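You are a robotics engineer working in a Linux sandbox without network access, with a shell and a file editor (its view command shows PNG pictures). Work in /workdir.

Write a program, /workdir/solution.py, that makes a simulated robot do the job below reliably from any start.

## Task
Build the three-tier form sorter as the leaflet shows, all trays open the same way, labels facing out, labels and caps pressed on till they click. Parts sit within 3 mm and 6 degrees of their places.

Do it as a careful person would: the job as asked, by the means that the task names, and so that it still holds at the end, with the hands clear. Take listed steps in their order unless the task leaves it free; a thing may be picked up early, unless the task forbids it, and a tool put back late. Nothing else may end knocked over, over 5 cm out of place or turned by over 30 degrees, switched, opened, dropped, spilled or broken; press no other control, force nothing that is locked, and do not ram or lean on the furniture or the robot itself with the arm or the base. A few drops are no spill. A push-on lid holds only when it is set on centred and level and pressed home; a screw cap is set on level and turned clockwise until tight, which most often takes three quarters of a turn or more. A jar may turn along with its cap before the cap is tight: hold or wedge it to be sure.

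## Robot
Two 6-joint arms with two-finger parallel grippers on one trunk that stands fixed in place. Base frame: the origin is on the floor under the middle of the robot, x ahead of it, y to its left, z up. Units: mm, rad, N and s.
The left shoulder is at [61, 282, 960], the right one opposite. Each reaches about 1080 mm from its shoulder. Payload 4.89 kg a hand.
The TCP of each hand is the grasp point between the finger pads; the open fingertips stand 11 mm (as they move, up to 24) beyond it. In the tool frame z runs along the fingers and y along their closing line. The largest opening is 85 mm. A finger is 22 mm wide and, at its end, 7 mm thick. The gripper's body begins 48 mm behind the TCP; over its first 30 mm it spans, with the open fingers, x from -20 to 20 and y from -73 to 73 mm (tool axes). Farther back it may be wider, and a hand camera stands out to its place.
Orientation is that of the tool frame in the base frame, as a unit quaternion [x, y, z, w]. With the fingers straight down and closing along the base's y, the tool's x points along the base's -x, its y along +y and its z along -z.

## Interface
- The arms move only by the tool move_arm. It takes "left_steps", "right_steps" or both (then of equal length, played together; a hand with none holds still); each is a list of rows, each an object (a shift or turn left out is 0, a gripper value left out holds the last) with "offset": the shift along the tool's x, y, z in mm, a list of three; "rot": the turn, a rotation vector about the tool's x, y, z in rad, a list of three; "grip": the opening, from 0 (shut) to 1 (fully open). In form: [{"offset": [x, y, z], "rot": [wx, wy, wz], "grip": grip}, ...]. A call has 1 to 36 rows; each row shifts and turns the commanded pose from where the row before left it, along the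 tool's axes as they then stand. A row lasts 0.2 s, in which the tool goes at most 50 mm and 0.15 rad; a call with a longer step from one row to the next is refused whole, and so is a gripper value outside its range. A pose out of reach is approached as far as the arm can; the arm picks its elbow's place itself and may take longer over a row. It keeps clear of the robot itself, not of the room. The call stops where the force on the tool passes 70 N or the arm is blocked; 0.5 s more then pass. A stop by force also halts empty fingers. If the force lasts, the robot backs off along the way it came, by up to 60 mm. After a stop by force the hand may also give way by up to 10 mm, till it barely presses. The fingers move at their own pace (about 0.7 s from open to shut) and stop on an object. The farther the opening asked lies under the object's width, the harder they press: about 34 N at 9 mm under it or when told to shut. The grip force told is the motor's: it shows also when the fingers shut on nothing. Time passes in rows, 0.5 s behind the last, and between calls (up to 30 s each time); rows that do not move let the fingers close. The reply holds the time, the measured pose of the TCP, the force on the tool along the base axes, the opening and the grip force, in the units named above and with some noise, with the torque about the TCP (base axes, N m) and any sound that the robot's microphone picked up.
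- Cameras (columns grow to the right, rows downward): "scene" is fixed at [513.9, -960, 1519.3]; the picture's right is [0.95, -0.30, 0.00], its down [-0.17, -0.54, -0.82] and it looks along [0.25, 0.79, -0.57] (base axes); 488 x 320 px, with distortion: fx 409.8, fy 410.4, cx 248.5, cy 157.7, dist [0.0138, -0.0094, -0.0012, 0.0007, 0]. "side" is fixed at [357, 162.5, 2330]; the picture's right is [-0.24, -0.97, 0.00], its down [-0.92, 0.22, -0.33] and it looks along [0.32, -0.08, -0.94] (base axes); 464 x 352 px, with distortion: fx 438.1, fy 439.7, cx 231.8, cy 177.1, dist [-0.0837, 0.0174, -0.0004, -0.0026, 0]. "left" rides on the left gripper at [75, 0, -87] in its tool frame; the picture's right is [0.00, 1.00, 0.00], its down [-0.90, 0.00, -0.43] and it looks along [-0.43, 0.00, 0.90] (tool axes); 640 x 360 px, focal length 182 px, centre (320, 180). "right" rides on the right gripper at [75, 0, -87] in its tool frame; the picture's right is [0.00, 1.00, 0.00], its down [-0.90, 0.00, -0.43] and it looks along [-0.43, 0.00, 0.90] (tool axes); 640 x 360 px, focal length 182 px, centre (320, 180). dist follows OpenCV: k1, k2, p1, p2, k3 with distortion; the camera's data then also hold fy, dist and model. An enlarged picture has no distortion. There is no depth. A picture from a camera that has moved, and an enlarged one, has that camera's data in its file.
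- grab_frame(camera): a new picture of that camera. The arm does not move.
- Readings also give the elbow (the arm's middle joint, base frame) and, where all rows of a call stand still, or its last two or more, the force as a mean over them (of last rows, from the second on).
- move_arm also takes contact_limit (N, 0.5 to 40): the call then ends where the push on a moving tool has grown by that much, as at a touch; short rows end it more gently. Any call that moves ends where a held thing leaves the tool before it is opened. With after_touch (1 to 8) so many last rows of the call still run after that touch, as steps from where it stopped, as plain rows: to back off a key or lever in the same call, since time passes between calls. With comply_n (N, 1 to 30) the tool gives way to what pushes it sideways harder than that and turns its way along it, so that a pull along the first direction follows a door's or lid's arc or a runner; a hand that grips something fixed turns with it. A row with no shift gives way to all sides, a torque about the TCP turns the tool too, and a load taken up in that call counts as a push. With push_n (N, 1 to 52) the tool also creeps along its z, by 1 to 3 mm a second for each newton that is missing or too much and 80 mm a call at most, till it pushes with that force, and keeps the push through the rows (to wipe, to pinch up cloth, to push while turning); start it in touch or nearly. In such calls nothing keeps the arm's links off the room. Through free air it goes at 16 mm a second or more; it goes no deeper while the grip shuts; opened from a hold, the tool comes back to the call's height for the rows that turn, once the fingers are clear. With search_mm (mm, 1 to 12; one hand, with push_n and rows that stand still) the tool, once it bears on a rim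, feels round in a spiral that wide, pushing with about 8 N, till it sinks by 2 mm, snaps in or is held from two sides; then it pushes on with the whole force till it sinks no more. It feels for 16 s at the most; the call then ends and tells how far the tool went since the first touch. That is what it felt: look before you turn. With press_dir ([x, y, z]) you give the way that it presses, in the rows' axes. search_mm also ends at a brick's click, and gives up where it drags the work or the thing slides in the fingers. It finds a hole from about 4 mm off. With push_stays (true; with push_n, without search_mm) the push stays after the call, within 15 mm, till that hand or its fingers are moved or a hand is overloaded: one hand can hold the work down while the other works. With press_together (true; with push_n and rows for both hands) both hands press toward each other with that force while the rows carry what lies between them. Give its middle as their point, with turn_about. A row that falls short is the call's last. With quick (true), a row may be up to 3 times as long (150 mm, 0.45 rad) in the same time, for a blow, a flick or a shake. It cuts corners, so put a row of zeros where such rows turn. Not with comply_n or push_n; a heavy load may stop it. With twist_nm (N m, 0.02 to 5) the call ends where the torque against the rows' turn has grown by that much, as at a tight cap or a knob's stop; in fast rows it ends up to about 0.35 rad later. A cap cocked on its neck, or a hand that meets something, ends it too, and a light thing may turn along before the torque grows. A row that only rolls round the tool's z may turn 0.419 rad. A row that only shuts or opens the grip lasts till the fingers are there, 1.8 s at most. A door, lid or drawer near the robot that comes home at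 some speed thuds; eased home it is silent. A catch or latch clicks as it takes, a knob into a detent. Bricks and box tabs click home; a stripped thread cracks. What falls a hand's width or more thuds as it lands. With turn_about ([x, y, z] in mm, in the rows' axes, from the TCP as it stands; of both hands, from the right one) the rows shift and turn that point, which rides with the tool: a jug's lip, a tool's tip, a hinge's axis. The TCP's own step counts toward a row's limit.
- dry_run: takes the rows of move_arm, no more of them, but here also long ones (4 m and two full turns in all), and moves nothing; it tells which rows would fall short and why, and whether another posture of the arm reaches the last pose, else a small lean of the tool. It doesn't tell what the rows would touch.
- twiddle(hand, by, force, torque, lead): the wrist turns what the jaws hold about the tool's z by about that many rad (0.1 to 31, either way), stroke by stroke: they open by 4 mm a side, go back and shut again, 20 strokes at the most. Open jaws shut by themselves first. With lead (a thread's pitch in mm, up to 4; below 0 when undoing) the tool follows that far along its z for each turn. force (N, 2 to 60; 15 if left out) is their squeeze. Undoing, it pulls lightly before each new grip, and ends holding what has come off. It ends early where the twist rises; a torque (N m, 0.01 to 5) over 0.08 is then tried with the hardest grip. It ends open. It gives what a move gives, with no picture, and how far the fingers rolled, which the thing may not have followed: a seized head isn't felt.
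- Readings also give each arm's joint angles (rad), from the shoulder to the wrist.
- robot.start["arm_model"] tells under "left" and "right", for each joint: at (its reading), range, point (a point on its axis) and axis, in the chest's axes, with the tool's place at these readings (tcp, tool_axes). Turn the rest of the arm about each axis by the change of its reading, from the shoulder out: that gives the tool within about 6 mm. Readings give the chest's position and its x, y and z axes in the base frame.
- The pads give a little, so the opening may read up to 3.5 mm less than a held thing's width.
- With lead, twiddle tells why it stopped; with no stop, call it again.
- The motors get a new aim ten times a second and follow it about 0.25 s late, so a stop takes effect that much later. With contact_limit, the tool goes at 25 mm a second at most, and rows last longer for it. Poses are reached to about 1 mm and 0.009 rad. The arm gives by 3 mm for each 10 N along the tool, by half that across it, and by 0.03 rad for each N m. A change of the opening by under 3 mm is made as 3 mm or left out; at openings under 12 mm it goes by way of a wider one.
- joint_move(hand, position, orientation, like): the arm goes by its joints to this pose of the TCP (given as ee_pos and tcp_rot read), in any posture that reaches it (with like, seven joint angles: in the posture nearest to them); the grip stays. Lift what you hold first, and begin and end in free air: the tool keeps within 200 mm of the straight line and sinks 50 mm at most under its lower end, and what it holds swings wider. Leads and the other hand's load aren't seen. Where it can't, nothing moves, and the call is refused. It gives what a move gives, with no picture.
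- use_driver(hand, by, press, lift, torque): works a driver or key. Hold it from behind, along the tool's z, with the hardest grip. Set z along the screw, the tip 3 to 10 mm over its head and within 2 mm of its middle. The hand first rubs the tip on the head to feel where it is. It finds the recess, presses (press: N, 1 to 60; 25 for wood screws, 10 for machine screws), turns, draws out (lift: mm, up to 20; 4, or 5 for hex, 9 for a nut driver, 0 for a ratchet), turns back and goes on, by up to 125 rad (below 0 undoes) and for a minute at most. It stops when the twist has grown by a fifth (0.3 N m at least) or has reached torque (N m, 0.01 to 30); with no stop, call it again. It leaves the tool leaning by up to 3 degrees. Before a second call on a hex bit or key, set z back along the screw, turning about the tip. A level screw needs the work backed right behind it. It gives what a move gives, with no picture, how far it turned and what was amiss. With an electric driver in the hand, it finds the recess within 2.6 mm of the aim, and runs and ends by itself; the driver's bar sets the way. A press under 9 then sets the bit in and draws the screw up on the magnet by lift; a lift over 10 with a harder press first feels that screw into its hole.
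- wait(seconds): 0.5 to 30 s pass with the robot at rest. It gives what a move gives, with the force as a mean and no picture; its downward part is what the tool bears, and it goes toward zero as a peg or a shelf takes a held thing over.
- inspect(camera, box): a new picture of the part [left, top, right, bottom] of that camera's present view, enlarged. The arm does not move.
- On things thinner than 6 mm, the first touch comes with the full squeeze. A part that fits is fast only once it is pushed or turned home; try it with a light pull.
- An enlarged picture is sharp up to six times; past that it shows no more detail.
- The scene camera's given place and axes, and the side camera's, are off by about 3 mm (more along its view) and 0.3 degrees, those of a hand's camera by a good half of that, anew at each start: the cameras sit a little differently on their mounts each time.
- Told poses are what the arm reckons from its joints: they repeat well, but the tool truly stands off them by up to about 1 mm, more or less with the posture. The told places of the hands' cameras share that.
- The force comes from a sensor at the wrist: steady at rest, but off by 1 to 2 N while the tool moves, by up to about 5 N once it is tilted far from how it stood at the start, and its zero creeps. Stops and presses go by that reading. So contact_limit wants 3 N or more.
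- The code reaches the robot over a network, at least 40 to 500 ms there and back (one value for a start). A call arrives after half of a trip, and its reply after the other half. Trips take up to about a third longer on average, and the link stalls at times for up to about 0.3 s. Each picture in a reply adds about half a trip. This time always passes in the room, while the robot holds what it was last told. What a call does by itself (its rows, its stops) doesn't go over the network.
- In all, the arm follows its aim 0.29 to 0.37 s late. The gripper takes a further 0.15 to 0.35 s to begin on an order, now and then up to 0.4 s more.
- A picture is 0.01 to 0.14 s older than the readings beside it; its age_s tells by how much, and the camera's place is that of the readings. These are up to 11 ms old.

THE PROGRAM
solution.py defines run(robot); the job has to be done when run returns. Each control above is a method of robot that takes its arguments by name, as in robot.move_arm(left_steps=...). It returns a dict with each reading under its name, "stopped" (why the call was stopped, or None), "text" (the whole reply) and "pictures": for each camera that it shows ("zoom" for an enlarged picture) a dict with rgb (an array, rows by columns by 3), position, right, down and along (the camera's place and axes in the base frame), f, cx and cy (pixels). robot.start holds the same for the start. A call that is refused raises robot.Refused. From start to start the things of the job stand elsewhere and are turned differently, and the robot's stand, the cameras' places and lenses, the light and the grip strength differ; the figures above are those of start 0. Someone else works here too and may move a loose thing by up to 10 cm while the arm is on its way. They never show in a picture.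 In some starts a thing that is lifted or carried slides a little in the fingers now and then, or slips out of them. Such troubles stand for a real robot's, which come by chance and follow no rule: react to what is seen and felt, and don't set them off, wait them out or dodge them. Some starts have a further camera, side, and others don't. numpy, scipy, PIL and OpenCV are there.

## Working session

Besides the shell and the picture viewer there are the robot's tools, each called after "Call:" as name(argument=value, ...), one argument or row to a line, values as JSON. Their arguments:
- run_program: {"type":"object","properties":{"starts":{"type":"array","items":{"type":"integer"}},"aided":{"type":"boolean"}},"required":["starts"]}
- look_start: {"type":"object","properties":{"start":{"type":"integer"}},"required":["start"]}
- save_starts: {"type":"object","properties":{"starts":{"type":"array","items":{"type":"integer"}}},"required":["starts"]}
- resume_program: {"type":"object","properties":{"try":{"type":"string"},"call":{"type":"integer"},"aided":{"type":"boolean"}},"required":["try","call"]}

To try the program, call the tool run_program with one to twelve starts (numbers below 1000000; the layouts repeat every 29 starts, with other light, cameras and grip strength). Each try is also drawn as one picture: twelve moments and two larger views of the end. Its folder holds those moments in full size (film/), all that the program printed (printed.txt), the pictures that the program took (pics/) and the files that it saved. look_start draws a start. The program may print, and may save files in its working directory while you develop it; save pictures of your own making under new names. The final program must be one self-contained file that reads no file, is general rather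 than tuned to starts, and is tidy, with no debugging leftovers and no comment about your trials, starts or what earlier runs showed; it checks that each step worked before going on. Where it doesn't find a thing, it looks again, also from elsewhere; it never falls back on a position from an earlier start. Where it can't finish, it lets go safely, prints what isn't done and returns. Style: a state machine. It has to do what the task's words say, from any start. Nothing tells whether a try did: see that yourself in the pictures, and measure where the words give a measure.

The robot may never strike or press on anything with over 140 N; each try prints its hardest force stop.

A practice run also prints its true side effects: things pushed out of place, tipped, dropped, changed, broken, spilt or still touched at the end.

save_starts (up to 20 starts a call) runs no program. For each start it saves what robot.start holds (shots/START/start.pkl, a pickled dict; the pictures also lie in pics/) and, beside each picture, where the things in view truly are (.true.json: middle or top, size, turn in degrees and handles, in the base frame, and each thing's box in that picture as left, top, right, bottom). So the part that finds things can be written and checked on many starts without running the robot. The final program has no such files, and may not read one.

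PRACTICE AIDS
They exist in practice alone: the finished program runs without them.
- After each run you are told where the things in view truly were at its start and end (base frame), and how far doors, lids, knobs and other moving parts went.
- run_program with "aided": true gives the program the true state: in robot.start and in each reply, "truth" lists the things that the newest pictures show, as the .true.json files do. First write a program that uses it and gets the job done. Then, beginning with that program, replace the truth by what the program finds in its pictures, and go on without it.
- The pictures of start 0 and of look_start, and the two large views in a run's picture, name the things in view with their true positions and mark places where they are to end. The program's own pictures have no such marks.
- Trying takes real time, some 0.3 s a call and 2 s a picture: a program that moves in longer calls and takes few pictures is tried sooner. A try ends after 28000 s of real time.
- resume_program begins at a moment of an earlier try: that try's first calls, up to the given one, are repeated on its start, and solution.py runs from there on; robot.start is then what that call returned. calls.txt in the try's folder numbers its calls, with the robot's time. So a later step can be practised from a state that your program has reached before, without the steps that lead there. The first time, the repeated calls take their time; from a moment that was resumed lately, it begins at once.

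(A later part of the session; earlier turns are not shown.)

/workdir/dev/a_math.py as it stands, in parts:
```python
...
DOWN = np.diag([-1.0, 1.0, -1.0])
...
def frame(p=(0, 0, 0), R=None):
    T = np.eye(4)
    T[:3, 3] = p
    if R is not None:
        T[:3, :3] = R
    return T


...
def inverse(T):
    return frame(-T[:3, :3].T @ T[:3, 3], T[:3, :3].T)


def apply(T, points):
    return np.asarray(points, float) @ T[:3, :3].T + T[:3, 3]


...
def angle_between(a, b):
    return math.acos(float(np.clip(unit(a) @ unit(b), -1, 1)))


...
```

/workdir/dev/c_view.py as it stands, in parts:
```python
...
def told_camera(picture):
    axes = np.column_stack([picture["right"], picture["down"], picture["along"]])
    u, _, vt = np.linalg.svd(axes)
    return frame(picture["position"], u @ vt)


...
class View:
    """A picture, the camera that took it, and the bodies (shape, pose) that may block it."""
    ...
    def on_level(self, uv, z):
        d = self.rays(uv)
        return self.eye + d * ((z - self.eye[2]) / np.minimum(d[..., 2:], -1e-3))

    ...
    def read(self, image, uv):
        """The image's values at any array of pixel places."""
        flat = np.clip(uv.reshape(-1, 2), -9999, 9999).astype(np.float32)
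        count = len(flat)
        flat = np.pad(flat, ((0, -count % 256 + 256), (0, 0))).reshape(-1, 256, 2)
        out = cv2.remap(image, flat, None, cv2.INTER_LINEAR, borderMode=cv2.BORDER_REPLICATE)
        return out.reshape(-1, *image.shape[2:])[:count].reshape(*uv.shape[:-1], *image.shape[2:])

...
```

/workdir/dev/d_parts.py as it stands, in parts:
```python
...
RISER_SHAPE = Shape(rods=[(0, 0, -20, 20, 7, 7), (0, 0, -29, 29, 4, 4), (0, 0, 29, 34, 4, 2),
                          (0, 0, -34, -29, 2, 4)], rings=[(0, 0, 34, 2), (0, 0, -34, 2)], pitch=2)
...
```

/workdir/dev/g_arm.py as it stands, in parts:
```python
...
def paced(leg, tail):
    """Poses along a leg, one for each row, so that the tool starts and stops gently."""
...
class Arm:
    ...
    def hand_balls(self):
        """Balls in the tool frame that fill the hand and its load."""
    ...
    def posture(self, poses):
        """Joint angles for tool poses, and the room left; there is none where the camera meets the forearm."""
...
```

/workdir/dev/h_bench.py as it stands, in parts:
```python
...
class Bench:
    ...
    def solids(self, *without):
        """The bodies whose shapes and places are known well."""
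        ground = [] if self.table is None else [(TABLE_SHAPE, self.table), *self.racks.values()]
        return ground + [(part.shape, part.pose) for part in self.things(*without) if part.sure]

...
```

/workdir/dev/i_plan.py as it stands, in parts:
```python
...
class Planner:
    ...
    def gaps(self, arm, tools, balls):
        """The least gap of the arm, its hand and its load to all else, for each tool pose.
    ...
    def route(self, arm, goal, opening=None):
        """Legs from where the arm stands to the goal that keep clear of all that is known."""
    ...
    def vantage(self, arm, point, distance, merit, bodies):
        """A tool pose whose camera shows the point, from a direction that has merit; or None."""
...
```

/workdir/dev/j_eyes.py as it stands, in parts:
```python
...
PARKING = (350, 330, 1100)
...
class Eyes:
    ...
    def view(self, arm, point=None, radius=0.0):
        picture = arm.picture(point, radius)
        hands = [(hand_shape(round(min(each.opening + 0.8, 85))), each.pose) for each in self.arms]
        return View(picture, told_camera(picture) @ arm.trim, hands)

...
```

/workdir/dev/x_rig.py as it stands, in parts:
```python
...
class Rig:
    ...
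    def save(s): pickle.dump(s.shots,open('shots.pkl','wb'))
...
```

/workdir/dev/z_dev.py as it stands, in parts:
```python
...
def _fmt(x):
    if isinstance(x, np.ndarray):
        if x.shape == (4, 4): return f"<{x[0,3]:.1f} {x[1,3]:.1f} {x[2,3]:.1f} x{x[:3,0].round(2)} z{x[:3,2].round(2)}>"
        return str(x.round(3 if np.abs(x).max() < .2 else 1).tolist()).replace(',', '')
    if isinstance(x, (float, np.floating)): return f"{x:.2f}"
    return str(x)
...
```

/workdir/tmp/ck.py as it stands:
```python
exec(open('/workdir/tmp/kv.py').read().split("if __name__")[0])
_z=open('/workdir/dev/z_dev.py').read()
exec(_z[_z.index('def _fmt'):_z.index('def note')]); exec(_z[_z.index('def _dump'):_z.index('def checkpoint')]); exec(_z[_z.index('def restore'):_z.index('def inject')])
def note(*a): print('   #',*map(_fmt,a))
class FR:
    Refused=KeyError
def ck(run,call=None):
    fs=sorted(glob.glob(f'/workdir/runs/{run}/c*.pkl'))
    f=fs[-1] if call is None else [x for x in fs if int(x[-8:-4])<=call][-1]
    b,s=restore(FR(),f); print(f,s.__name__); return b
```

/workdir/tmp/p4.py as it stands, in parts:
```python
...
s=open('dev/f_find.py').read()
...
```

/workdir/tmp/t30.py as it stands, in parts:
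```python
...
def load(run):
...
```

View /workdir/runs/057_start203/film.png

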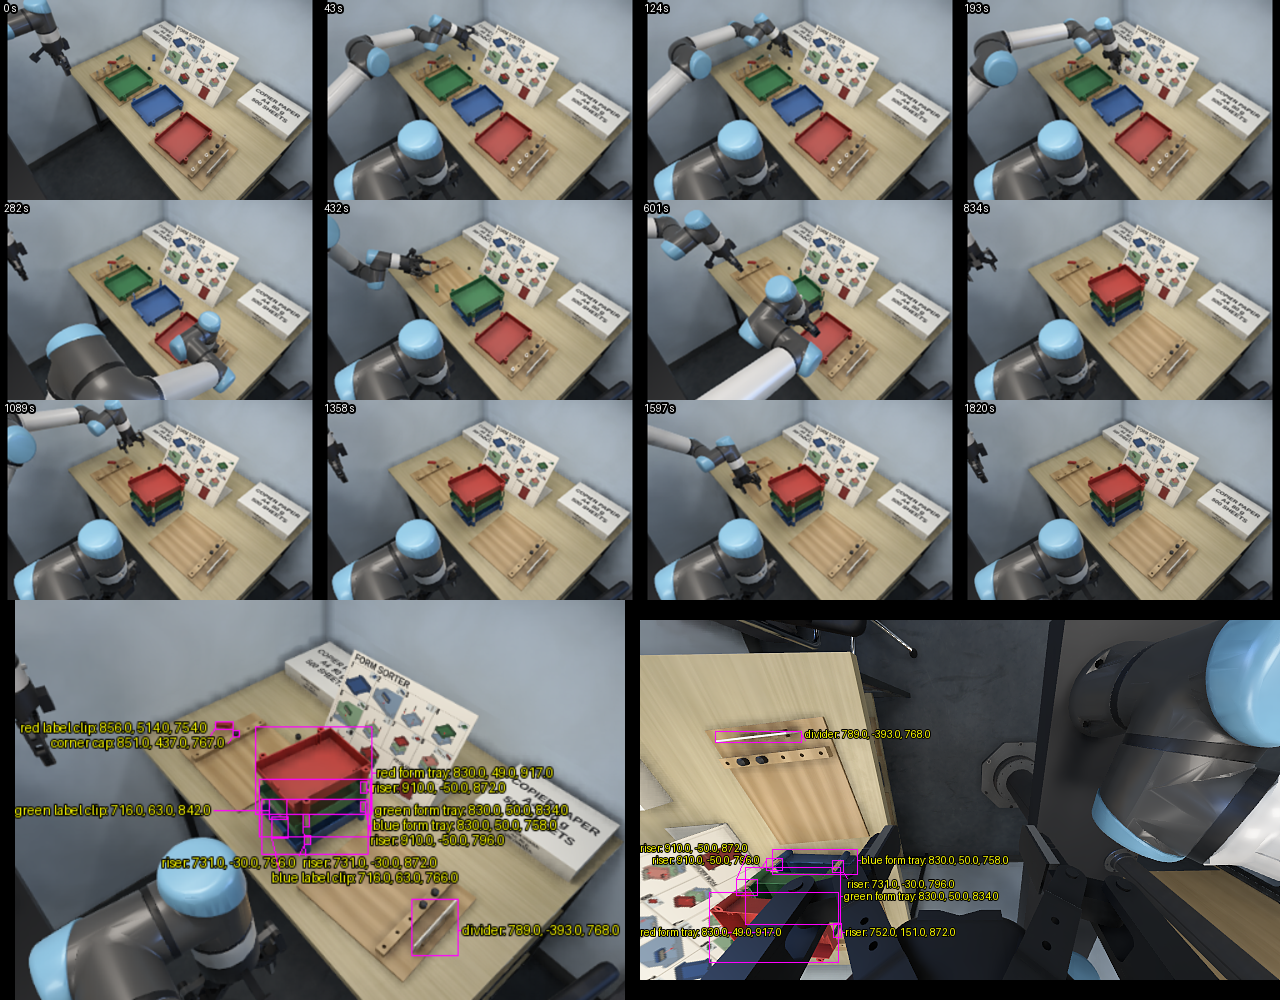

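```bash
cd /workdir && cat > tmp/pv.py <<'EOF'
import sys,glob,json
from PIL import Image, ImageDraw
run,a,b=sys.argv[1],int(sys.argv[2]),int(sys.argv[3]); cols=int(sys.argv[4]) if len(sys.argv)>4 else 5
calls=[l.split() for l in open(f'runs/{run}/calls.txt')]
pc=[(int(c[0]),c[1]) for c in calls if c[3] in('inspect','grab_frame')]
fs=sorted((f for f in glob.glob(f'runs/{run}/pics/*.png') if not f.split('/')[-1].startswith('000_')),key=lambda f:int(f.split('/')[-1].split('_')[0]))
print(len(pc),len(fs))
sel=[(c,f) for c,f in zip(pc,fs) if a<=c[0]<=b]
w=1280//cols; h=w*9//16
W=Image.new('RGB',(1280,h*((len(sel)+cols-1)//cols)))
for i,(c,f) in enumerate(sel):
    im=Image.open(f).convert('RGB'); im.thumbnail((w,h))
    ImageDraw.Draw(im).text((3,3),f"c{c[0]} {c[1]}s "+f.split('/')[-1][:-4],fill=(255,255,0)); W.paste(im,(w*(i%cols),h*(i//cols)))
W.save('tmp/a.png')
EOF
awk '$4=="grab_frame"{printf "%s:%s ", $1,$2} END{print ""}' runs/057_start203/calls.txt; cat dev/g_arm.py
```

```text
7:7.2 8:7.3 22:18.9 31:33.5 73:154.3 98:196.7 115:230.9 133:263.7 150:292.7 159:304.6 160:304.7 168:314.6 174:324.4 176:326.5 185:336.4 221:455.5 244:493.1 262:526.1 280:558.6 297:588.1 306:600.5 307:600.6 315:609.6 321:620.4 323:622.6 332:632.3 340:648.5 343:655.4 344:655.5 347:659.5 348:659.6 811:1693.2 812:1693.4 824:1720.0 825:1720.2 836:1746.3 837:1746.5 848:1771.2 849:1771.3 860:1796.0 861:1796.1 


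# ---------------------------------------------------------------- the arms

ROW_SHIFT, ROW_TURN = 45.0, 0.14


def paced(leg, tail):
    """Poses along a leg, one for each row, so that the tool starts and stops gently."""
    gaps = [gap_between(a, b) for a, b in zip(leg, leg[1:])]
    lengths = np.cumsum([0] + [max(d / ROW_SHIFT, a / ROW_TURN, 1e-9) for d, a in gaps])
    for count in itertools.count(1):
        k = np.arange(count)
        steps = np.minimum(0.97, 0.35 * np.minimum(k + 1, count - k))
        if steps.sum() >= lengths[-1]:
            break
    marks = np.cumsum(steps) * lengths[-1] / steps.sum()
    if tail and lengths[-1] - np.append(0, marks)[-2] > 0.13:
        marks = np.insert(marks, -1, marks[-1] - 0.06)
    places = np.interp(marks, lengths, np.arange(len(leg)))
    return [blend(leg[i], leg[i + 1], place - i)
            for place, i in zip(places, np.minimum(places.astype(int), len(leg) - 2))]


class Arm:
    """One arm with its gripper and camera, and what it holds."""

    def __init__(self, robot, hand):
        self.robot, self.hand = robot, hand
        self.kinematics = Kinematics(robot.start, hand)
        self.load = self.hold = self.grasp = self.plumb = None
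        self.clicked = False
        self.gains = np.ones(3)
        self._read(robot.start)
        self.mount = inverse(self.pose) @ told_camera(robot.start["pictures"][hand])
        self.trim = np.eye(4)

    def _read(self, reply):
        self.pose = frame(reply[self.hand + "_ee_pos"],
                          Rotation.from_quat(reply[self.hand + "_tcp_rot"]).as_matrix())
        self.opening = reply[self.hand + "_gripper_width"]
        self.force = np.array(reply[self.hand + "_wrist_force"], float)
        heard = str(reply.get("heard", ""))
        self.clicked |= "snap" in heard or "click" in heard
        if self.load is not None:
            self.load.pose = self.pose @ inverse(self.hold)

    def _run(self, rows, **options):
        """Plays the rows; tells why they stopped, if they did."""
        for first in range(0, len(rows), 36):
            reply = self.robot.move_arm(**{self.hand + "_steps": rows[first:first + 36]}, **options)
            self._read(reply)
            if reply["stopped"]:
                return reply["stopped"]
        return None

    def _rows(self, legs, tail):
        poses = [self.pose] + [pose for leg in legs for pose in paced(leg, tail and leg is legs[-1])]
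        steps = [inverse(a) @ b for a, b in zip(poses, poses[1:])]
        return [{"offset": step[:3, 3].tolist(), "rot": rotvec(step[:3, :3]).tolist()} for step in steps]

    def travel(self, legs, opening=None):
        """Follows a route through free air, setting the fingers on its last leg."""
        rows = self._rows(legs, True)
        if opening is not None:
            rows[-min(len(rows), 6)]["grip"] = opening / 85
        stopped, goal = self._run(rows), legs[-1][-1]
        if not stopped and gap_between(self.pose, goal)[0] > 2:
            stopped = self._run(self._rows([[self.pose, goal]], True))
        distance, angle = gap_between(self.pose, goal)
        if stopped or distance > 6 or angle > 0.06:
            raise Setback(f"the {self.hand} arm fell short: {stopped}")

    def go(self, pose):
        self.travel([[self.pose, pose]])

    def feel(self, pose, limit):
        """Goes slowly to the pose; tells whether something was touched on the way."""
        stopped = self._run(self._rows([[self.pose, pose]], False), contact_limit=limit)
        if stopped and "left the tool" in stopped:
            raise Setback(f"the {self.hand} arm fell short: {stopped}")
        return bool(stopped)

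    def grip(self, opening):
        self._run([{"grip": min(opening / 85, 1.0)}])

    def take(self, part, hold):
        """Notes the load, the tool's pose in its frame, and which way was down as it was gripped."""
        self.load, self.hold, self.grasp, self.plumb = part, hold, hold, self.downward()
        self.clicked = False

    def release(self):
        """Notes that the load has left the hand, and whether it clicked while it was held; gives it."""
        part, self.load = self.load, None
        part.clicked = self.clicked
        return part

    def downward(self):
        """The way down between the finger pads, in the tool frame."""
        return unit(-self.pose[2, :3] * (1, 0, 1))

    def reachable(self, poses):
        """The first of the poses that the arm can take, else the one that it comes nearest to."""
        return poses[np.minimum(self.kinematics.solve(np.array(poses))[1], 0.03).argmax()]

    def rise(self, by):
        """Goes straight up, as far as the arm reaches."""
        self.go(self.reachable([shifted(self.pose, Z * height) for height in np.linspace(by, 1, 8)]))

    def push(self, force, rows, slide=(0, 0, 0), **options):
        """Pushes straight down with this force for so many rows, sliding so far meanwhile."""
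        row = {"offset": (np.array(slide) @ self.pose[:3, :3] / rows).tolist()}
        return self._run([row] * rows, push_n=force, press_dir=(-self.pose[2, :3]).tolist(), **options)

    def camera(self, poses):
        return poses @ self.mount @ self.trim

    def glimpse(self, poses, points):
        """Where points lie in the camera's whole picture, for tool poses (n, 4, 4)."""
        picture, camera = self.robot.start["pictures"][self.hand], self.camera(poses)
        v = (np.reshape(points, (-1, 3)) - camera[..., None, :3, 3]) @ camera[..., :3, :3]
        return (picture["cx"], picture["cy"]) + picture["f"] * v[..., :2] / np.maximum(v[..., 2:], 1.0)

    def picture(self, point=None, radius=0.0):
        """The whole picture, or the enlarged part of it that shows a ball round the point."""
        if point is None:
            picture = self.robot.grab_frame(camera=self.hand)["pictures"][self.hand]
        else:
            size = np.array(self.robot.start["pictures"][self.hand]["rgb"].shape[1::-1], float)
            axes = self.camera(self.pose)[:3, :3].T
            uv = self.glimpse(self.pose, point + radius * np.vstack([axes, -axes]))
            half = size * np.clip((np.ptp(uv, axis=0) / size).max(), 1 / 6, 1) / 2
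            middle = np.clip((uv.min(0) + uv.max(0)) / 2, half, size - half)
            box = np.append(middle - half, middle + half).tolist()
            picture = self.robot.inspect(camera=self.hand, box=box)["pictures"]["zoom"]
        self.pose = told_camera(picture) @ inverse(self.mount)
        return dict(picture, rgb=np.asarray(picture["rgb"])[..., :3] * self.gains)

    def calibrate(self):
        """Finds how the camera truly sits and its colour cast, by how it sees the open fingers."""
        views = [View(self.picture(apply(self.pose, (0, y, 5)), 14), self.mount) for y in (-45, 45)]
        fingers, spread = finger_lines(self.opening), [4.5] * 3 + [0.004] * 3
        found = max((fit(fingers, frame(self.mount[:3, :3] @ offset), views, spread, about=self.mount[:3, 3])
                     for offset in itertools.product((0, -4, 4), (0, -4, 4), (0, -6, 6))),
                    key=lambda each: each.share)
        if found.share < 0.7:
            raise Setback(f"the {self.hand} camera does not show its fingers")
        self.trim = inverse(self.mount) @ inverse(found.pose) @ self.mount
        plate = np.array([(11, y, z) for y in (44.5, 46, 47.5) for z in range(-8, 5)], float)
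        grey = np.exp(np.median([view.read(view.tone, view.project(apply(found.pose, plate * (1, side, 1))))
                                 for view, side in zip(views, (-1, 1))], (0, 1))) - 14
        self.gains = self.gains * np.clip(grey.mean() / grey, 0.75, 1.33)
        note("gains", self.hand, (100 * self.gains).round(), found.share)

    def hand_balls(self):
        """Balls in the tool frame that fill the hand and its load."""
        balls = hand_balls(round(min(self.opening, 85)))
        if self.load is None:
            return balls
        points = self.load.shape.points
        points = apply(inverse(self.hold), points[::1 + len(points) // 70])
        return np.vstack([balls, np.column_stack([points, np.zeros(len(points))])])

    def posture(self, poses):
        """Joint angles for tool poses, and the room left; there is none where the camera meets the forearm."""
        q, room = self.kinematics.solve(poses)
        _, at = self.kinematics.links(q)
        camera = placed(poses, np.array([CAMERA_BALL[:3]]))[:, 0] - at["end"]
        along = unit(at["elbow"] - at["end"])
        off = camera - along * np.maximum((camera * along).sum(1, keepdims=True), 0)
        return q, np.minimum(room, (np.linalg.norm(off, axis=1) - CAMERA_BALL[3] - 52) / 100)

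    def link_balls(self, q):
        """Middles (n, m, 3) and radii of balls that fill the arm for joint angles (n, 6)."""
        _, at = self.kinematics.links(q)
        lateral, n, e, z = self.kinematics.lateral, at["n"], at["e"], at["z"]
        outward = n * self.kinematics.side
        rods = [(self.kinematics.base + lateral[1] * n, at["elbow"] + lateral[1] * n, 65, 6),
                (at["elbow"] + 10 * outward, at["elbow"] + lateral[1] * n, 70, 3),
                (at["elbow"] + lateral[3] * n, at["end"] + lateral[3] * n, 55, 9),
                (at["end"] + 8 * outward, at["bend"], 55, 4),
                (at["bend"] - 20 * e, at["centre"], 55, 3),
                (at["centre"] - 20 * z, at["centre"] + 150 * z, 53, 4)]
        middles = [a + share * (b - a) for a, b, _, count in rods for share in np.linspace(0, 1, count)]
        return np.stack(middles, 1), np.repeat([rod[2] for rod in rods], [rod[3] for rod in rods])
```

```bash
cd /workdir && python3 tmp/pv.py 057_start203 319 362 4; sed -n '316,350p;803,826p' runs/057_start203/calls.txt | awk '{printf "%s:%s:%s ", $1,$2,substr($4,1,4)} END{print ""}'
```

```text
328 328
316:611.1:move 317:612.7:move 318:614.0:move 319:615.6:move 320:620.3:move 321:620.4:grab 322:622.5:move 323:622.6:grab 324:622.7:insp 325:622.8:insp 326:625.0:move 327:626.4:move 328:627.6:move 329:629.3:move 330:630.6:move 331:632.2:move 332:632.3:grab 333:636.3:move 334:640.7:move 335:641.7:move 336:644.0:move 337:645.7:move 338:647.3:move 339:648.4:move 340:648.5:grab 341:652.6:move 342:655.3:move 343:655.4:grab 344:655.5:grab 345:658.4:move 346:659.4:move 347:659.5:grab 348:659.6:grab 349:661.8:insp 350:661.9:insp 803:1675.5:move 804:1675.5:insp 805:1679.4:move 806:1680.5:move 807:1681.9:move 808:1683.2:move 809:1687.0:move 810:1693.2:move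 811:1693.2:grab 812:1693.4:grab 813:1698.2:move 814:1699.1:move 815:1702.9:move 816:1703.0:insp 817:1707.2:move 818:1708.4:move 819:1709.7:move 820:1710.8:move 821:1713.3:move 822:1718.8:move 823:1719.9:move 824:1720.0:grab 825:1720.2:grab 826:1724.5:move 
```

View /workdir/tmp/a.png

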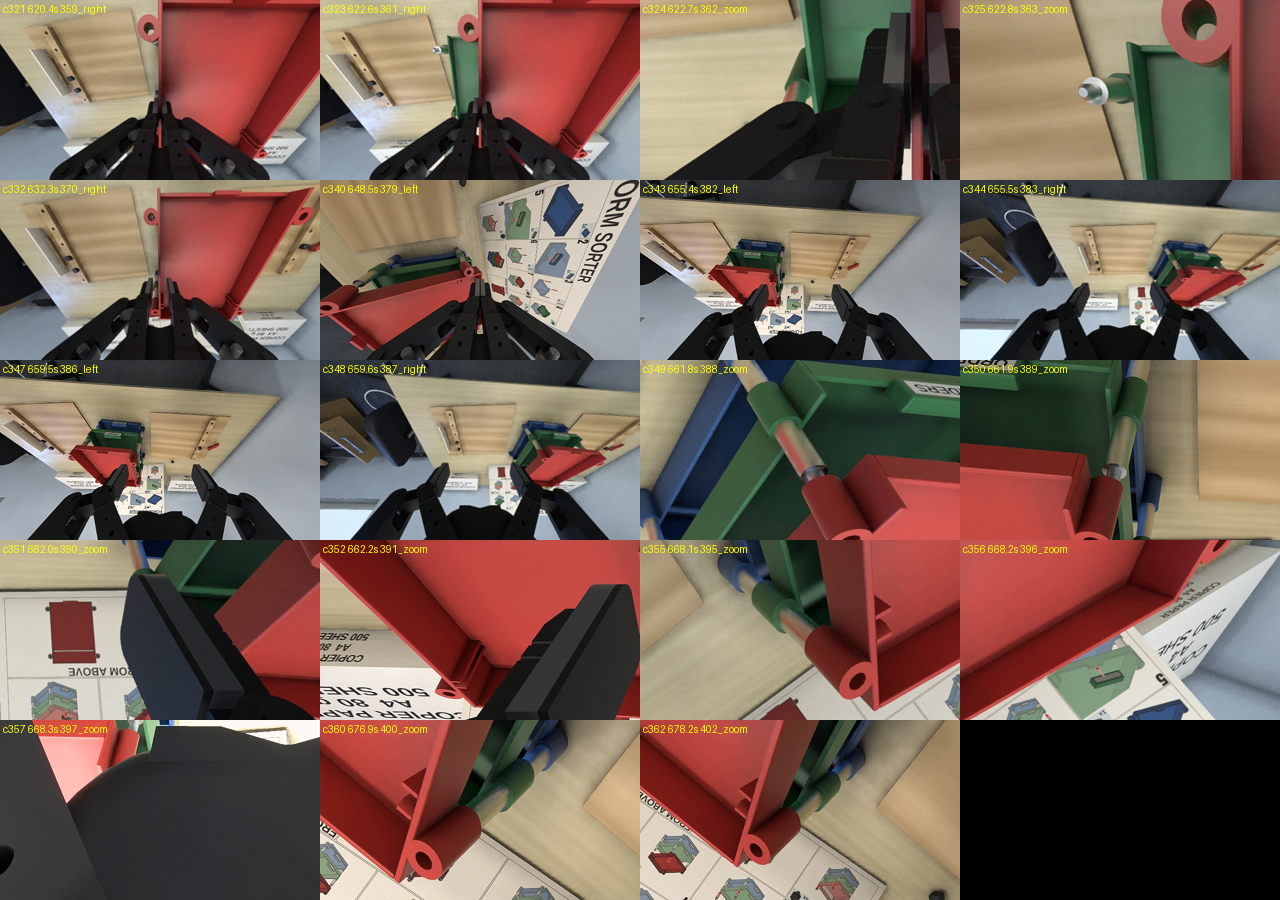

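```bash
cd /workdir && python3 tmp/pv.py 057_start203 790 830 5; python3 - <<'EOF'
import glob,json
run='057_start203'
calls=[l.split() for l in open(f'runs/{run}/calls.txt')]
pc=[(int(c[0]),c[1]) for c in calls if c[3] in('inspect','grab_frame')]
fs=sorted((f for f in glob.glob(f'runs/{run}/pics/*.png') if not f.split('/')[-1].startswith('000_')),key=lambda f:int(f.split('/')[-1].split('_')[0]))
for c,f in zip(pc,fs):
    if c[0]>=790:
        j=json.load(open(f[:-4]+'.json')); print(c,f.split('/')[-1],j['position'],[round(x,2) for x in j['along']],[round(x,2) for x in j['right']])
EOF
sed -n '826,869p' runs/057_start203/calls.txt | awk '{printf "%s:%s:%s ", $1,$2,substr($4,1,4)} END{print ""}'
```

```text
328 328
(790, '1649.6') 846_zoom.png [725.4, -550.2, 912.8] [-0.0, -0.14, -0.99] [1.0, 0.0, -0.0]
(792, '1655.1') 848_zoom.png [849.3, -495.5, 942.7] [0.44, -0.49, -0.75] [0.84, 0.51, 0.15]
(795, '1658.6') 851_zoom.png [886.0, -669.9, 942.7] [0.53, 0.06, -0.84] [0.77, 0.37, 0.51]
(798, '1663.1') 854_zoom.png [1000.1, -496.2, 942.8] [-0.22, -0.62, -0.75] [0.86, -0.48, 0.14]
(800, '1669.3') 856_zoom.png [905.8, -493.3, 1009.1] [0.24, -0.3, -0.93] [0.97, -0.02, 0.25]
(802, '1672.0') 858_zoom.png [1045.3, -437.7, 1012.2] [0.07, -0.76, -0.65] [0.77, -0.37, 0.52]
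(804, '1675.5') 860_zoom.png [984.5, -456.1, 904.1] [-0.21, -0.82, -0.54] [0.86, -0.41, 0.29]
(811, '1693.2') 868_left.png [585.7, 261.6, 1167.9] [0.64, 0.0, -0.77] [0.0, 1.0, 0.0]
(812, '1693.4') 869_right.png [585.4, -260.4, 1166.1] [0.64, 0.0, -0.77] [0.0, 1.0, 0.0]
(816, '1703.0') 873_zoom.png [889.1, -522.4, 904.4] [0.64, -0.51, -0.57] [0.76, 0.54, 0.37]
(824, '1720.0') 881_left.png [431.1, 191.1, 1171.4] [0.81, -0.0, -0.58] [0.0, 1.0, -0.0]
(825, '1720.2') 882_right.png [433.1, -190.1, 1172.3] [0.81, -0.0, -0.59] [0.01, 1.0, 0.0]
(829, '1729.9') 886_zoom.png [887.7, -521.1, 904.2] [0.46, -0.58, -0.67] [0.84, 0.05, 0.54]
(836, '1746.3') 893_left.png [519.0, 230.5, 1107.9] [0.72, 0.0, -0.7] [-0.0, 1.0, 0.0]
(837, '1746.5') 894_right.png [520.7, -229.4, 1106.0] [0.72, -0.0, -0.7] [0.0, 1.0, -0.0]
(841, '1756.3') 898_zoom.png [888.7, -521.5, 904.8] [0.65, -0.51, -0.57] [0.76, 0.53, 0.38]
(848, '1771.2') 906_left.png [585.7, 261.5, 1166.3] [0.64, 0.0, -0.77] [0.0, 1.0, 0.0]
(849, '1771.3') 907_right.png [585.3, -261.6, 1167.1] [0.64, 0.0, -0.77] [-0.0, 1.0, 0.0]
(852, '1780.1') 910_zoom.png [889.8, -521.4, 905.4] [0.65, -0.51, -0.57] [0.75, 0.54, 0.38]
(860, '1796.0') 918_left.png [430.3, 189.7, 1171.9] [0.81, -0.0, -0.59] [0.0, 1.0, 0.0]
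(861, '1796.1') 919_right.png [433.5, -190.5, 1171.3] [0.81, -0.0, -0.59] [0.0, 1.0, 0.0]
(864, '1805.1') 922_zoom.png [889.1, -521.9, 904.4] [0.46, -0.58, -0.67] [0.84, 0.05, 0.53]
826:1724.5:move 827:1728.9:move 828:1729.8:move 829:1729.9:insp 830:1733.4:move 831:1734.7:move 832:1736.1:move 833:1738.1:move 834:1740.9:move 835:1746.2:move 836:1746.3:grab 837:1746.5:grab 838:1751.2:move 839:1755.2:move 840:1756.2:move 841:1756.3:insp 842:1759.7:move 843:1760.8:move 844:1762.2:move 845:1763.5:move 846:1766.5:move 847:1771.1:move 848:1771.2:grab 849:1771.3:grab 850:1776.2:move 851:1780.0:move 852:1780.1:insp 853:1783.5:move 854:1784.9:move 855:1786.3:move 856:1787.7:move 857:1790.2:move 858:1795.0:move 859:1796.0:move 860:1796.0:grab 861:1796.1:grab 862:1800.6:move 863:1805.0:move 864:1805.1:insp 865:1808.5:move 866:1809.9:move 867:1811.3:move 868:1812.8:move 869:1820.4:move 
```

View /workdir/tmp/a.png

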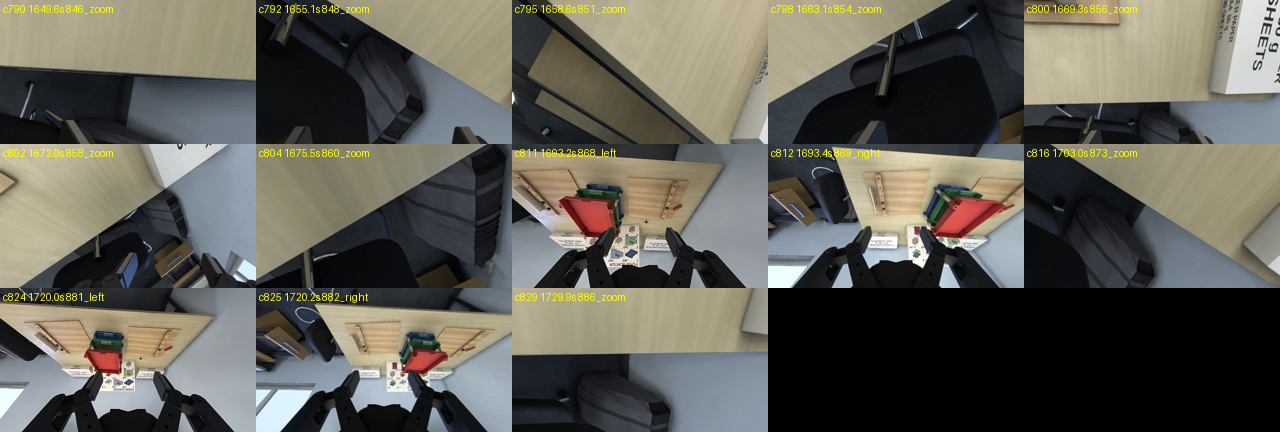

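```bash
cd /workdir && sed -n 1,91p dev/f_find.py; grep -n "def vantage" -A36 dev/i_plan.py; grep -n "def gaps" -A75 dev/i_plan.py | sed -n 1,16p; grep -n "def open_spots" -A14 dev/f_find.py; ls -d runs/*start174 runs/*start145 runs/*start116
```

```text
# ---------------------------------------------------- finding things in views

LEAFLET = np.array([(0, -213, 0), (0, 213, 0), (0, 213, 303), (0, -213, 303)], float)
LEAFLET_LEAN = 0.52


def level_grid(origin, xs, ys, z):
    x, y = np.meshgrid(xs, ys, indexing="ij")
    return apply(origin, np.stack([x, y, np.full(x.shape, float(z))], -1))


def find_table(views, level):
    """The frame at the table's front left corner, x toward the back."""
    grid = level_grid(np.eye(4), np.arange(300, 1300, 4), np.arange(-1000, 1100, 4), level)
    wood = sum(view.shows("wood", grid) for view in views) > 0
    labels, _ = ndimage.label(ndimage.binary_opening(wood, iterations=2))
    top = labels == np.bincount(labels[labels > 0], minlength=1).argmax()
    if not 20000 < top.sum() < 90000:
        raise Setback("the table's top is not seen")
    rim = grid[top & ~ndimage.binary_erosion(top)]

    def straightest(direction, sign):
        along = sign * rim @ direction
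        counts, bins = np.histogram(along, np.arange(along.max() - 150, along.max() + 4, 2))
        counts = np.convolve(counts, np.ones(3), "same")
        return counts.max(), sign * (bins[counts.argmax()] + 1)

    yaw = max(np.arange(-0.35, 0.35, 0.003), key=lambda a: straightest(turn(Z * a)[:, 0], -1)[0])
    R = turn(Z * yaw)
    return frame(R @ (straightest(R[:, 0], -1)[1], straightest(R[:, 1], 1)[1], level), R)


def paper_edge(views, table, depths, length):
    """The frame on the table where wood gives way to paper along a line of this length."""
    xs, ys = np.arange(depths[0] - 90, depths[1] + 90, 3.0), np.arange(-1190, -10, 3.0)
    grid = level_grid(table, xs, ys, 0)
    paper = np.ones(grid.shape[:2], np.float32)
    for view in views:
        tone = view.read(view.tone, view.project(grid))
        pale = np.clip(1 - (tone[..., 0] - tone[..., 2]) / view.warmth, 0, 0.7)
        paper = np.where(view.sees(grid.reshape(-1, 3)).reshape(paper.shape), np.minimum(paper, pale), paper)
    rise = np.maximum(np.roll(paper, -3, 0) - np.roll(paper, 3, 0), 0) * (np.roll(paper, -3, 0) < 1)
    best = (0.0,)
    for yaw in np.arange(-0.3, 0.3, 0.015):
        along = np.arange(-length / 2, length / 2, 9.0)
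        line = np.rint(np.outer(along, (-math.sin(yaw), math.cos(yaw))) / 3).astype(int)
        worth = sum(np.roll(rise, -step, (0, 1)) for step in line)[30:-30]
        i, j = np.unravel_index(worth.argmax(), worth.shape)
        best = max(best, (worth[i, j], xs[i + 30], ys[j], yaw))
    return table @ flat_frame(best[1], best[2], 0, best[3])


def find_backdrop(views, table, depth):
    """The wall, the leaflet that leans behind this depth, and the boxes behind it, as bodies."""
    foot = paper_edge(views, table, (depth, depth + 150), np.ptp(LEAFLET[:, 1]))
    rim = Shape(paths=[LEAFLET], pitch=8)
    leaflet = max((fit(rim, foot @ frame(aside * Y, turn(Y * LEAFLET_LEAN)), views, (5, 16, 0, 0, 0, 0.02),
                       axes=foot[:3, :3]) for aside in range(-120, 121, 24)), key=lambda each: each.share).pose
    behind = (inverse(table) @ foot)[0, 3] + 60
    boxes = (inverse(table) @ paper_edge(views, table, (behind, behind + 160), 300))[0, 3]
    return [(Shape([[(-900, 900), (0, 100), (-700, 1500)]], pitch=5000), table),
            (Shape([np.column_stack([LEAFLET[0] - 4, LEAFLET[2] + (150, 4, 8)])], pitch=1000), leaflet),
            (Shape([[(boxes - 12, 800), (-1200, 0), (0, 260)]], pitch=5000), table)]


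def back_wall_merit(pose, views, bodies):
    """How well the views show a tray's high wall at the back of this pose and its low lip in front."""
    def edged(view, x, z):
        rim = Shape(paths=[[(x, side * 20, z), (x, side * 66, z)] for side in (-1, 1)])
        strength = edge_table(rim, pose, [view], bodies, pose[:3, 3], 3.0, 4)[1].max(1)
        return np.mean(strength ** 2 / (strength ** 2 + EDGE ** 2)) if len(strength) > 15 else np.nan

    return np.nansum([sign * (edged(view, sign * 115.5, TRAY_HEIGHT) - edged(view, sign * 115.5, LIP_HEIGHT))
                      for view in views for sign in (-1, 1)])


def tray_facing(part, pose, views, bodies):
    """The tray's pose with the high wall at the back, or None if its ends aren't told apart."""
    best, facing = 0.3 * min(len(views), 2), None
    for guess in pose, pose @ flat_frame(0, 0, 0, np.pi):
        for spread in (16, 3, 0.3, 0, 0, 0.02), (2, 2, 0.3, 0, 0, 0.01):
            guess = fit(part.shape, guess, views, spread, bodies, pose[:3, :3]).pose
        merit = back_wall_merit(guess, views, bodies)
        note("facing", merit)
        if merit > best:
            best, facing = merit, guess
    return facing


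347:    def vantage(self, arm, point, distance, merit, bodies):
348-        """A tool pose whose camera shows the point, from a direction that has merit; or None."""
349-        ways = np.array([turn(Z * heading) @ (math.sin(slant), 0, math.cos(slant))
350-                         for slant, count in ((0, 1), (0.3, 8), (0.6, 16), (0.85, 16))
351-                         for heading in np.arange(count) * 2 * np.pi / count])
352-        worth = np.array([merit(way) if in_sight(point[None], point + 400 * way, bodies)[0] else -np.inf
353-                          for way in ways])
354-        camera = arm.camera(np.eye(4))
355-        sight = -(ways @ TOOL_AXES) @ camera[:3, :3]
356-        across, down = (sight[..., k] / np.maximum(sight[..., 2], 1e-3) for k in (0, 1))
357-        axes, way = np.nonzero((np.abs(across) < 0.8) & (down > -0.65) & (down < -0.08) & np.isfinite(worth))
358-        tools = np.tile(np.eye(4), (len(way), 1, 1))
359-        tools[:, :3, :3] = TOOL_AXES[axes]
360-        tools[:, :3, 3] = point + distance * ways[way] - TOOL_AXES[axes] @ camera[:3, 3]
361-        q, room = arm.kinematics.solve(tools)
362-        effort = np.abs(q - arm.kinematics.solve(arm.pose)[0]).max(1, initial=0)
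363-        order = np.argsort(0.25 * effort + 0.15 * np.abs(across[axes, way]) - worth[way])
364-        order = order[room[order] > 0.1]
365-        for first in range(0, min(len(order), 600), 60):
366-            batch = tools[order[first:first + 60]]
367-            free = self.gaps(arm, batch, arm.hand_balls()) > 20
368-            if free.any():
369-                return batch[free.argmax()]
370-        return None
371-
372-    def pressing(self, point, bodies):
373-        """The arm and the pose with which shut fingertips best bear on a point from above, or None."""
374-        R = np.array([turn(Z * heading) @ turn(X * tilt) @ DOWN for heading in np.arange(36) * np.pi / 18
375-                      for tilt in np.unique(np.outer((-1, 1), (0, 0.2, 0.35, 0.5, 0.65, 0.8, 0.9, 0.98)))])
376-        tips = np.column_stack([np.zeros(len(R)), -6 * np.sign(R[:, 2, 1].round(3)), np.full(len(R), finger_tip(0))])
377-        tools, balls = np.tile(np.eye(4), (len(R), 1, 1)), hand_balls(0)
378-        tools[:, :3, :3], tools[:, :3, 3] = R, point - np.einsum("nij,nj->ni", R, tips)
379-        gaps = clearance(placed(tools, balls[:, :3]), balls[:, 3], bodies, 12.0)
380-        cramp = np.where(gaps > 1.5, 2 - gaps / 6, np.inf) + 3 * (1 - R[:, 2, 2] ** 2)
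381-        costs = np.array([cramp + self.reach_costs(arm, tools, bodies) + np.linalg.norm(arm.pose[:3, 3] - point) / 800
382-                          + 0.1 * np.abs(arm.kinematics.solve(tools)[0] - arm.kinematics.solve(arm.pose)[0]).max(1)
383-                          for arm in self.arms])
255:    def gaps(self, arm, tools, balls):
256-        """The least gap of the arm, its hand and its load to all else, for each tool pose.
257-
258-        A load wants more room below it, since it may slide down in the fingers.
259-        """
260-        q, room = arm.posture(tools)
261-        bodies, other = self.bench.obstacles(arm.load), self.other(arm)
262-        hand = placed(tools, balls[:, :3])
263-        links, radii = arm.link_balls(q)
264-        gaps = np.minimum(clearance(hand, balls[:, 3], bodies, 30.0), self.link_gaps(arm, q, bodies) + 10)
265-        load = hand[:, balls[:, 3] == 0]
266-        if load.size:
267-            gaps = np.minimum(gaps, np.maximum(clearance(load - SLIDE * Z, 0.0, bodies, 30.0), 0) + 5)
268-        theirs, their_radii = other.link_balls(other.kinematics.solve(other.pose)[0])
269-        coarse = hand_balls(round(other.opening))[::4]
270-        theirs = np.vstack([theirs[0], apply(other.pose, coarse[:, :3])])
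456:def open_spots(bodies, point, radius, pitch):
457-    """Points in a grid round a point, each on the topmost surface of the bodies there."""
458-    half = int(radius)
459-    heights = np.zeros((2 * half + 1, 2 * half + 1), np.float32)
460-    pieces = [apply(pose, piece) for shape, pose in bodies for piece in shape.pieces]
461-    for piece in sorted(pieces, key=lambda piece: piece[:, 2].max()):
462-        corners = np.rint(piece[:, :2] - point[:2] + half).astype(np.int32)
463-        cv2.fillConvexPoly(heights, cv2.convexHull(corners), float(piece[:, 2].max()))
464-    rows, columns = np.nonzero(heights)
465-    wanted = ((rows - half) % pitch == 0) & ((columns - half) % pitch == 0)
466-    return np.column_stack([columns - half + point[0], rows - half + point[1], heights[rows, columns]])[wanted]
runs/038_start116
runs/044_start145
runs/051_start174
```

```bash
cd /workdir && cat > tmp/r203.py <<'EOF'
exec(open('/workdir/tmp/ck.py').read())
import json
from PIL import Image
b=ck('051_start174',40); B=b.bench
print('table',_fmt(B.table)); print([ (s.most, s.middle) for s,p in B.backdrop])
arm=b.arms[1]
j=json.load(open('runs/057_start203/pics/873_zoom.json')); cam=told_camera(j)
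arm.pose=cam@inverse(arm.mount); arm.opening=85
b.arms[0].pose=frame(np.array(PARKING,float),DOWN)
v=View(dict(j,rgb=np.array(Image.open('runs/057_start203/pics/873_zoom.png').convert('RGB'))),cam)
point=v.on_level((v.width/2,v.height/2),750); print('point',point,apply(inverse(B.table),point))
views=[v]
def merit(way):
    apart = min([angle_between(way, view.eye - point) for view in views] + [0.9])
    return 2 * apart - 2 * abs(angle_between(way, Z) - 0.62)
size=RISER_SHAPE.size
pose=b.planner.vantage(arm,point,128+1.8*size,merit,B.solids()+B.backdrop)
print('from',_fmt(arm.pose),arm.posture(arm.pose[None])); print('to',_fmt(pose),arm.posture(pose[None]))
legs=b.planner.route(arm,pose,None)
for leg in legs:
    P=np.array(paced(leg,False)); q,room=arm.posture(P); g=b.planner.gaps(arm,P,arm.hand_balls())
    for a in zip(P,q,room,g): print(a[0][:3,3].round(),a[1],round(a[2],2),round(a[3]))
print(b.arms[0].robot.start['arm_model']['right'])
EOF
python3 tmp/r203.py | cut -c1-900; grep -n "class Kinematics" -A75 dev/a_math.py
```

```text
/workdir/runs/051_start174/c0037.pkl drag
table <619.0 660.5 740.0 x[ 1.   -0.06  0.  ] z[0. 0. 1.]>
[(array([ 900.,  100., 1500.]), array([  0.,  50., 400.])), (array([150., 217., 311.]), array([ 73. ,   0. , 153.5])), (array([800.,   0., 260.]), array([ 681., -600.,  130.]))]
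point [ 986.77 -563.38  750.  ] [  435.75 -1201.38    10.  ]
from <964.0 -598.7 862.9 x[-0.38  0.82 -0.42] z[ 0.53 -0.18 -0.83]> (array([[-0.35,  0.97,  1.11,  2.68,  1.56,  0.7 ]]), array([0.7]))
to <944.9 -677.0 797.1 x[0.4  0.73 0.56] z[ 0.33  0.46 -0.83]> (array([[-0.58,  1.22,  0.64,  1.9 ,  0.97,  1.52]]), array([0.52]))
[ 963. -601.  861.] [-0.35  0.98  1.1   2.64  1.54  0.74] 0.7 30
[ 962. -607.  856.] [-0.37  0.98  1.07  2.57  1.51  0.81] 0.7 30
[ 960. -615.  849.] [-0.39  1.    1.02  2.48  1.46  0.9 ] 0.69 30
[ 958. -622.  843.] [-0.41  1.02  0.98  2.4   1.41  0.99] 0.69 30
[ 956. -630.  836.] [-0.43  1.04  0.93  2.31  1.36  1.07] 0.68 30
[ 954. -638.  830.] [-0.46  1.06  0.88  2.23  1.3   1.15] 0.66 30
[ 953. -646.  824.] [-0.48  1.09  0.83  2.15  1.24  1.23] 0.65 30
[ 951. -653.  817.] [-0.51  1.12  0.78  2.08  1.17  1.3 ] 0.62 30
[ 949. -661.  811.] [-0.53  1.15  0.73  2.02  1.11  1.38] 0.6 30
[ 947. -669.  804.] [-0.55  1.18  0.69  1.95  1.04  1.45] 0.56 30
[ 946. -674.  799.] [-0.57  1.21  0.66  1.91  1.    1.5 ] 0.54 30
[ 945. -677.  797.] [-0.58  1.22  0.64  1.9   0.97  1.52] 0.52 30
{'at': [0.04241, 0.25534, 0.0, 1.46224, 1.7181, 1.57097, 0.04189], 'range': [[-2.96706, 2.96706], [-1.65806, 1.95477], [0.0, 0.0], [0.03491, 2.86234], [-1.15192, 4.76475], [-2.96706, 2.96706], [-3.05433, 3.05433]], 'point': [[60.0, -420.0, 0.0], [54.1, -282.1, 0.0], [54.1, -282.1, 0.0], [167.0, -408.5, 411.2], [554.4, -392.0, 353.8], [549.0, -265.1, 353.8], [649.0, -260.9, 253.9]], 'axis': [[0.0, 0.0, 1.0], [-0.0424, 0.9991, 0.0], [0.0, 0.0, 0.0], [-0.0424, 0.9991, 0.0], [0.0424, -0.9991, 0.0], [-0.9991, -0.0424, -0.0004], [0.0004, -0.0002, -1.0]], 'slides': [False, False, False, False, False, False, False], 'tcp': [649.0, -260.9, 111.8], 'tool_axes': [[-1.0, -0.0006, -0.0004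], [-0.0006, 1.0, -0.0002], [0.0004, -0.0002, -1.0]]}
112:class Kinematics:
113-    """One arm, in the posture with the elbow up and the wrist ahead of the forearm."""
114-
115-    def __init__(self, start, hand):
116-        model = start["arm_model"][hand]
117-        used = [0, 1, 3, 4, 5, 6]
118-        point = np.array(model["point"], float)[used] + start["chest position"]
119-        axis = np.array(model["axis"], float)[used]
120-        tcp = np.array(model["tcp"], float) + start["chest position"]
121-        self.range = np.array(model["range"], float)[used]
122-        self.base = point[0]
123-        self.side = 1.0 if self.base[1] > 0 else -1.0
124-        across = unit(axis[1])
125-        self.lateral = (point - self.base) @ across
126-        plane = point - self.lateral[:, None] * across
127-        self.upper = np.linalg.norm(plane[2] - plane[1])
128-        self.fore = np.linalg.norm(plane[3] - plane[2])
129-        self.wrist = abs((point[5] - point[4]) @ unit(axis[4]))
130-        self.hand = -(point[4] - tcp) @ np.array(model["tool_axes"][2], float)
131-
132-    def _plane(self, heading):
133-        c, s, o = np.cos(heading), np.sin(heading), np.zeros_like(heading)
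134-        return np.stack([c, s, o], -1), np.stack([-s, c, o], -1)
135-
136-    def solve(self, poses):
137-        """Joint angles for tool poses (n, 4, 4), and how much room is left to the limits."""
138-        poses = np.asarray(poses).reshape(-1, 4, 4)
139-        x, z = poses[:, :3, 0], poses[:, :3, 2]
140-        centre = poses[:, :3, 3] - self.hand * z - self.base
141-        radius = np.maximum(np.hypot(centre[:, 0], centre[:, 1]), 1.0)
142-        heading = (np.arctan2(centre[:, 1], centre[:, 0])
143-                   - np.arcsin(np.clip(self.lateral[4] / radius, -1, 1)))
144-        u, n = self._plane(heading)
145-        e = unit(np.cross(z, n))
146-        w = centre - self.wrist * e
147-        out, up = (w * u).sum(1), w[:, 2]
148-        span = np.hypot(out, up)
149-        elbow = np.arccos(np.clip((span ** 2 - self.upper ** 2 - self.fore ** 2)
150-                                  / (2 * self.upper * self.fore), -1, 1))
151-        lift = np.arctan2(out, up) - np.arctan2(self.fore * np.sin(elbow),
152-                                                self.upper + self.fore * np.cos(elbow))
153-        pitch = lift + elbow + np.arctan2(e[:, 2], (e * u).sum(1))
154-        sway = np.arccos(np.clip(-self.side * (z * n).sum(1), -1, 1))
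155-        roll = self.side * np.arctan2((np.cross(z, e) * x).sum(1), -(e * x).sum(1))
156-        q = np.stack([-self.side * heading, lift, elbow, pitch, sway, roll], 1)
157-        room = np.minimum(q - self.range[:, 0], self.range[:, 1] - q).min(1)
158-        return q, np.min([room, elbow - 0.12, np.sin(sway) - 0.3, 2.58 - sway], 0)
159-
160-    def links(self, q):
161-        """Tool poses and the points along the arm for joint angles (n, 6)."""
162-        q = np.asarray(q, float).reshape(-1, 6)
163-        u, n = self._plane(-self.side * q[:, 0])
164-
165-        def ray(angle):
166-            return np.sin(angle)[:, None] * u + np.cos(angle)[:, None] * Z
167-
168-        elbow = self.base + self.upper * ray(q[:, 1])
169-        end = elbow + self.fore * ray(q[:, 1] + q[:, 2])
170-        e = ray(q[:, 1] + q[:, 2] - q[:, 3] + np.pi / 2)
171-        bend = end + self.lateral[4] * n
172-        centre = bend + self.wrist * e
173-        z = np.sin(q[:, 4:5]) * np.cross(n, e) - self.side * np.cos(q[:, 4:5]) * n
174-        x = -np.cos(q[:, 5:6]) * e + self.side * np.sin(q[:, 5:6]) * np.cross(z, e)
175-        poses = np.tile(np.eye(4), (len(q), 1, 1))
176-        poses[:, :3] = np.stack([x, np.cross(z, x), z, centre + self.hand * z], -1)
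177-        return poses, dict(n=n, e=e, z=z, elbow=elbow, end=end, bend=bend, centre=centre)
```

```bash
cd /workdir && awk '$4=="grab_frame"{printf "%s:%s ", $1,$2} END{print ""}' runs/057_start205/calls.txt | cut -c1-500; N=$(awk '$4=="grab_frame"{n++; if(n==10) print $1}' runs/057_start205/calls.txt); echo $N; python3 tmp/pv.py 057_start205 $N $((N+50)) 4;  sed -n "$N,$((N+50))p" runs/057_start205/calls.txt | awk '{printf "%s:%s:%s ", $1,$2,substr($4,1,4)} END{print ""}'
```

```text
7:6.2 8:6.4 22:19.9 30:33.9 72:161.2 93:199.5 110:232.2 128:270.5 146:301.4 155:313.9 156:314.2 163:324.7 169:334.7 171:336.9 180:349.3 182:351.6 190:362.1 193:369.2 195:371.4 207:386.1 239:482.4 264:526.4 281:556.2 298:589.7 315:619.0 324:630.7 325:630.9 333:640.8 342:655.1 343:655.4 346:659.7 347:660.0 356:669.4 359:672.3 361:675.6 367:686.6 369:688.9 378:699.0 385:709.6 388:715.5 394:730.2 396:731.8 399:736.4 405:744.0 413:759.4 433:822.4 434:822.7 438:831.2 441:833.7 471:914.8 535:1061.4 561
155
234 234
155:313.9:grab 156:314.2:grab 157:317.9:insp 158:318.3:insp 159:318.6:insp 160:318.8:insp 161:321.7:move 162:324.5:move 163:324.7:grab 164:326.2:move 165:327.8:move 166:329.2:move 167:330.7:move 168:334.4:move 169:334.7:grab 170:336.8:move 171:336.9:grab 172:337.2:insp 173:337.4:insp 174:341.0:move 175:341.2:insp 176:341.4:insp 177:342.5:move 178:347.3:move 179:349.1:move 180:349.3:grab 181:351.4:move 182:351.6:grab 183:351.8:insp 184:352.1:insp 185:355.9:move 186:356.0:insp 187:356.3:insp 188:357.4:move 189:361.9:move 190:362.1:grab 191:367.6:move 192:369.0:move 193:369.2:grab 194:371.3:move 195:371.4:grab 196:371.7:insp 197:372.0:insp 198:375.3:move 199:375.5:insp 200:375.8:insp 201:378.4:move 202:379.7:move 203:381.0:move 204:382.8:move 205:384.3:move 
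```

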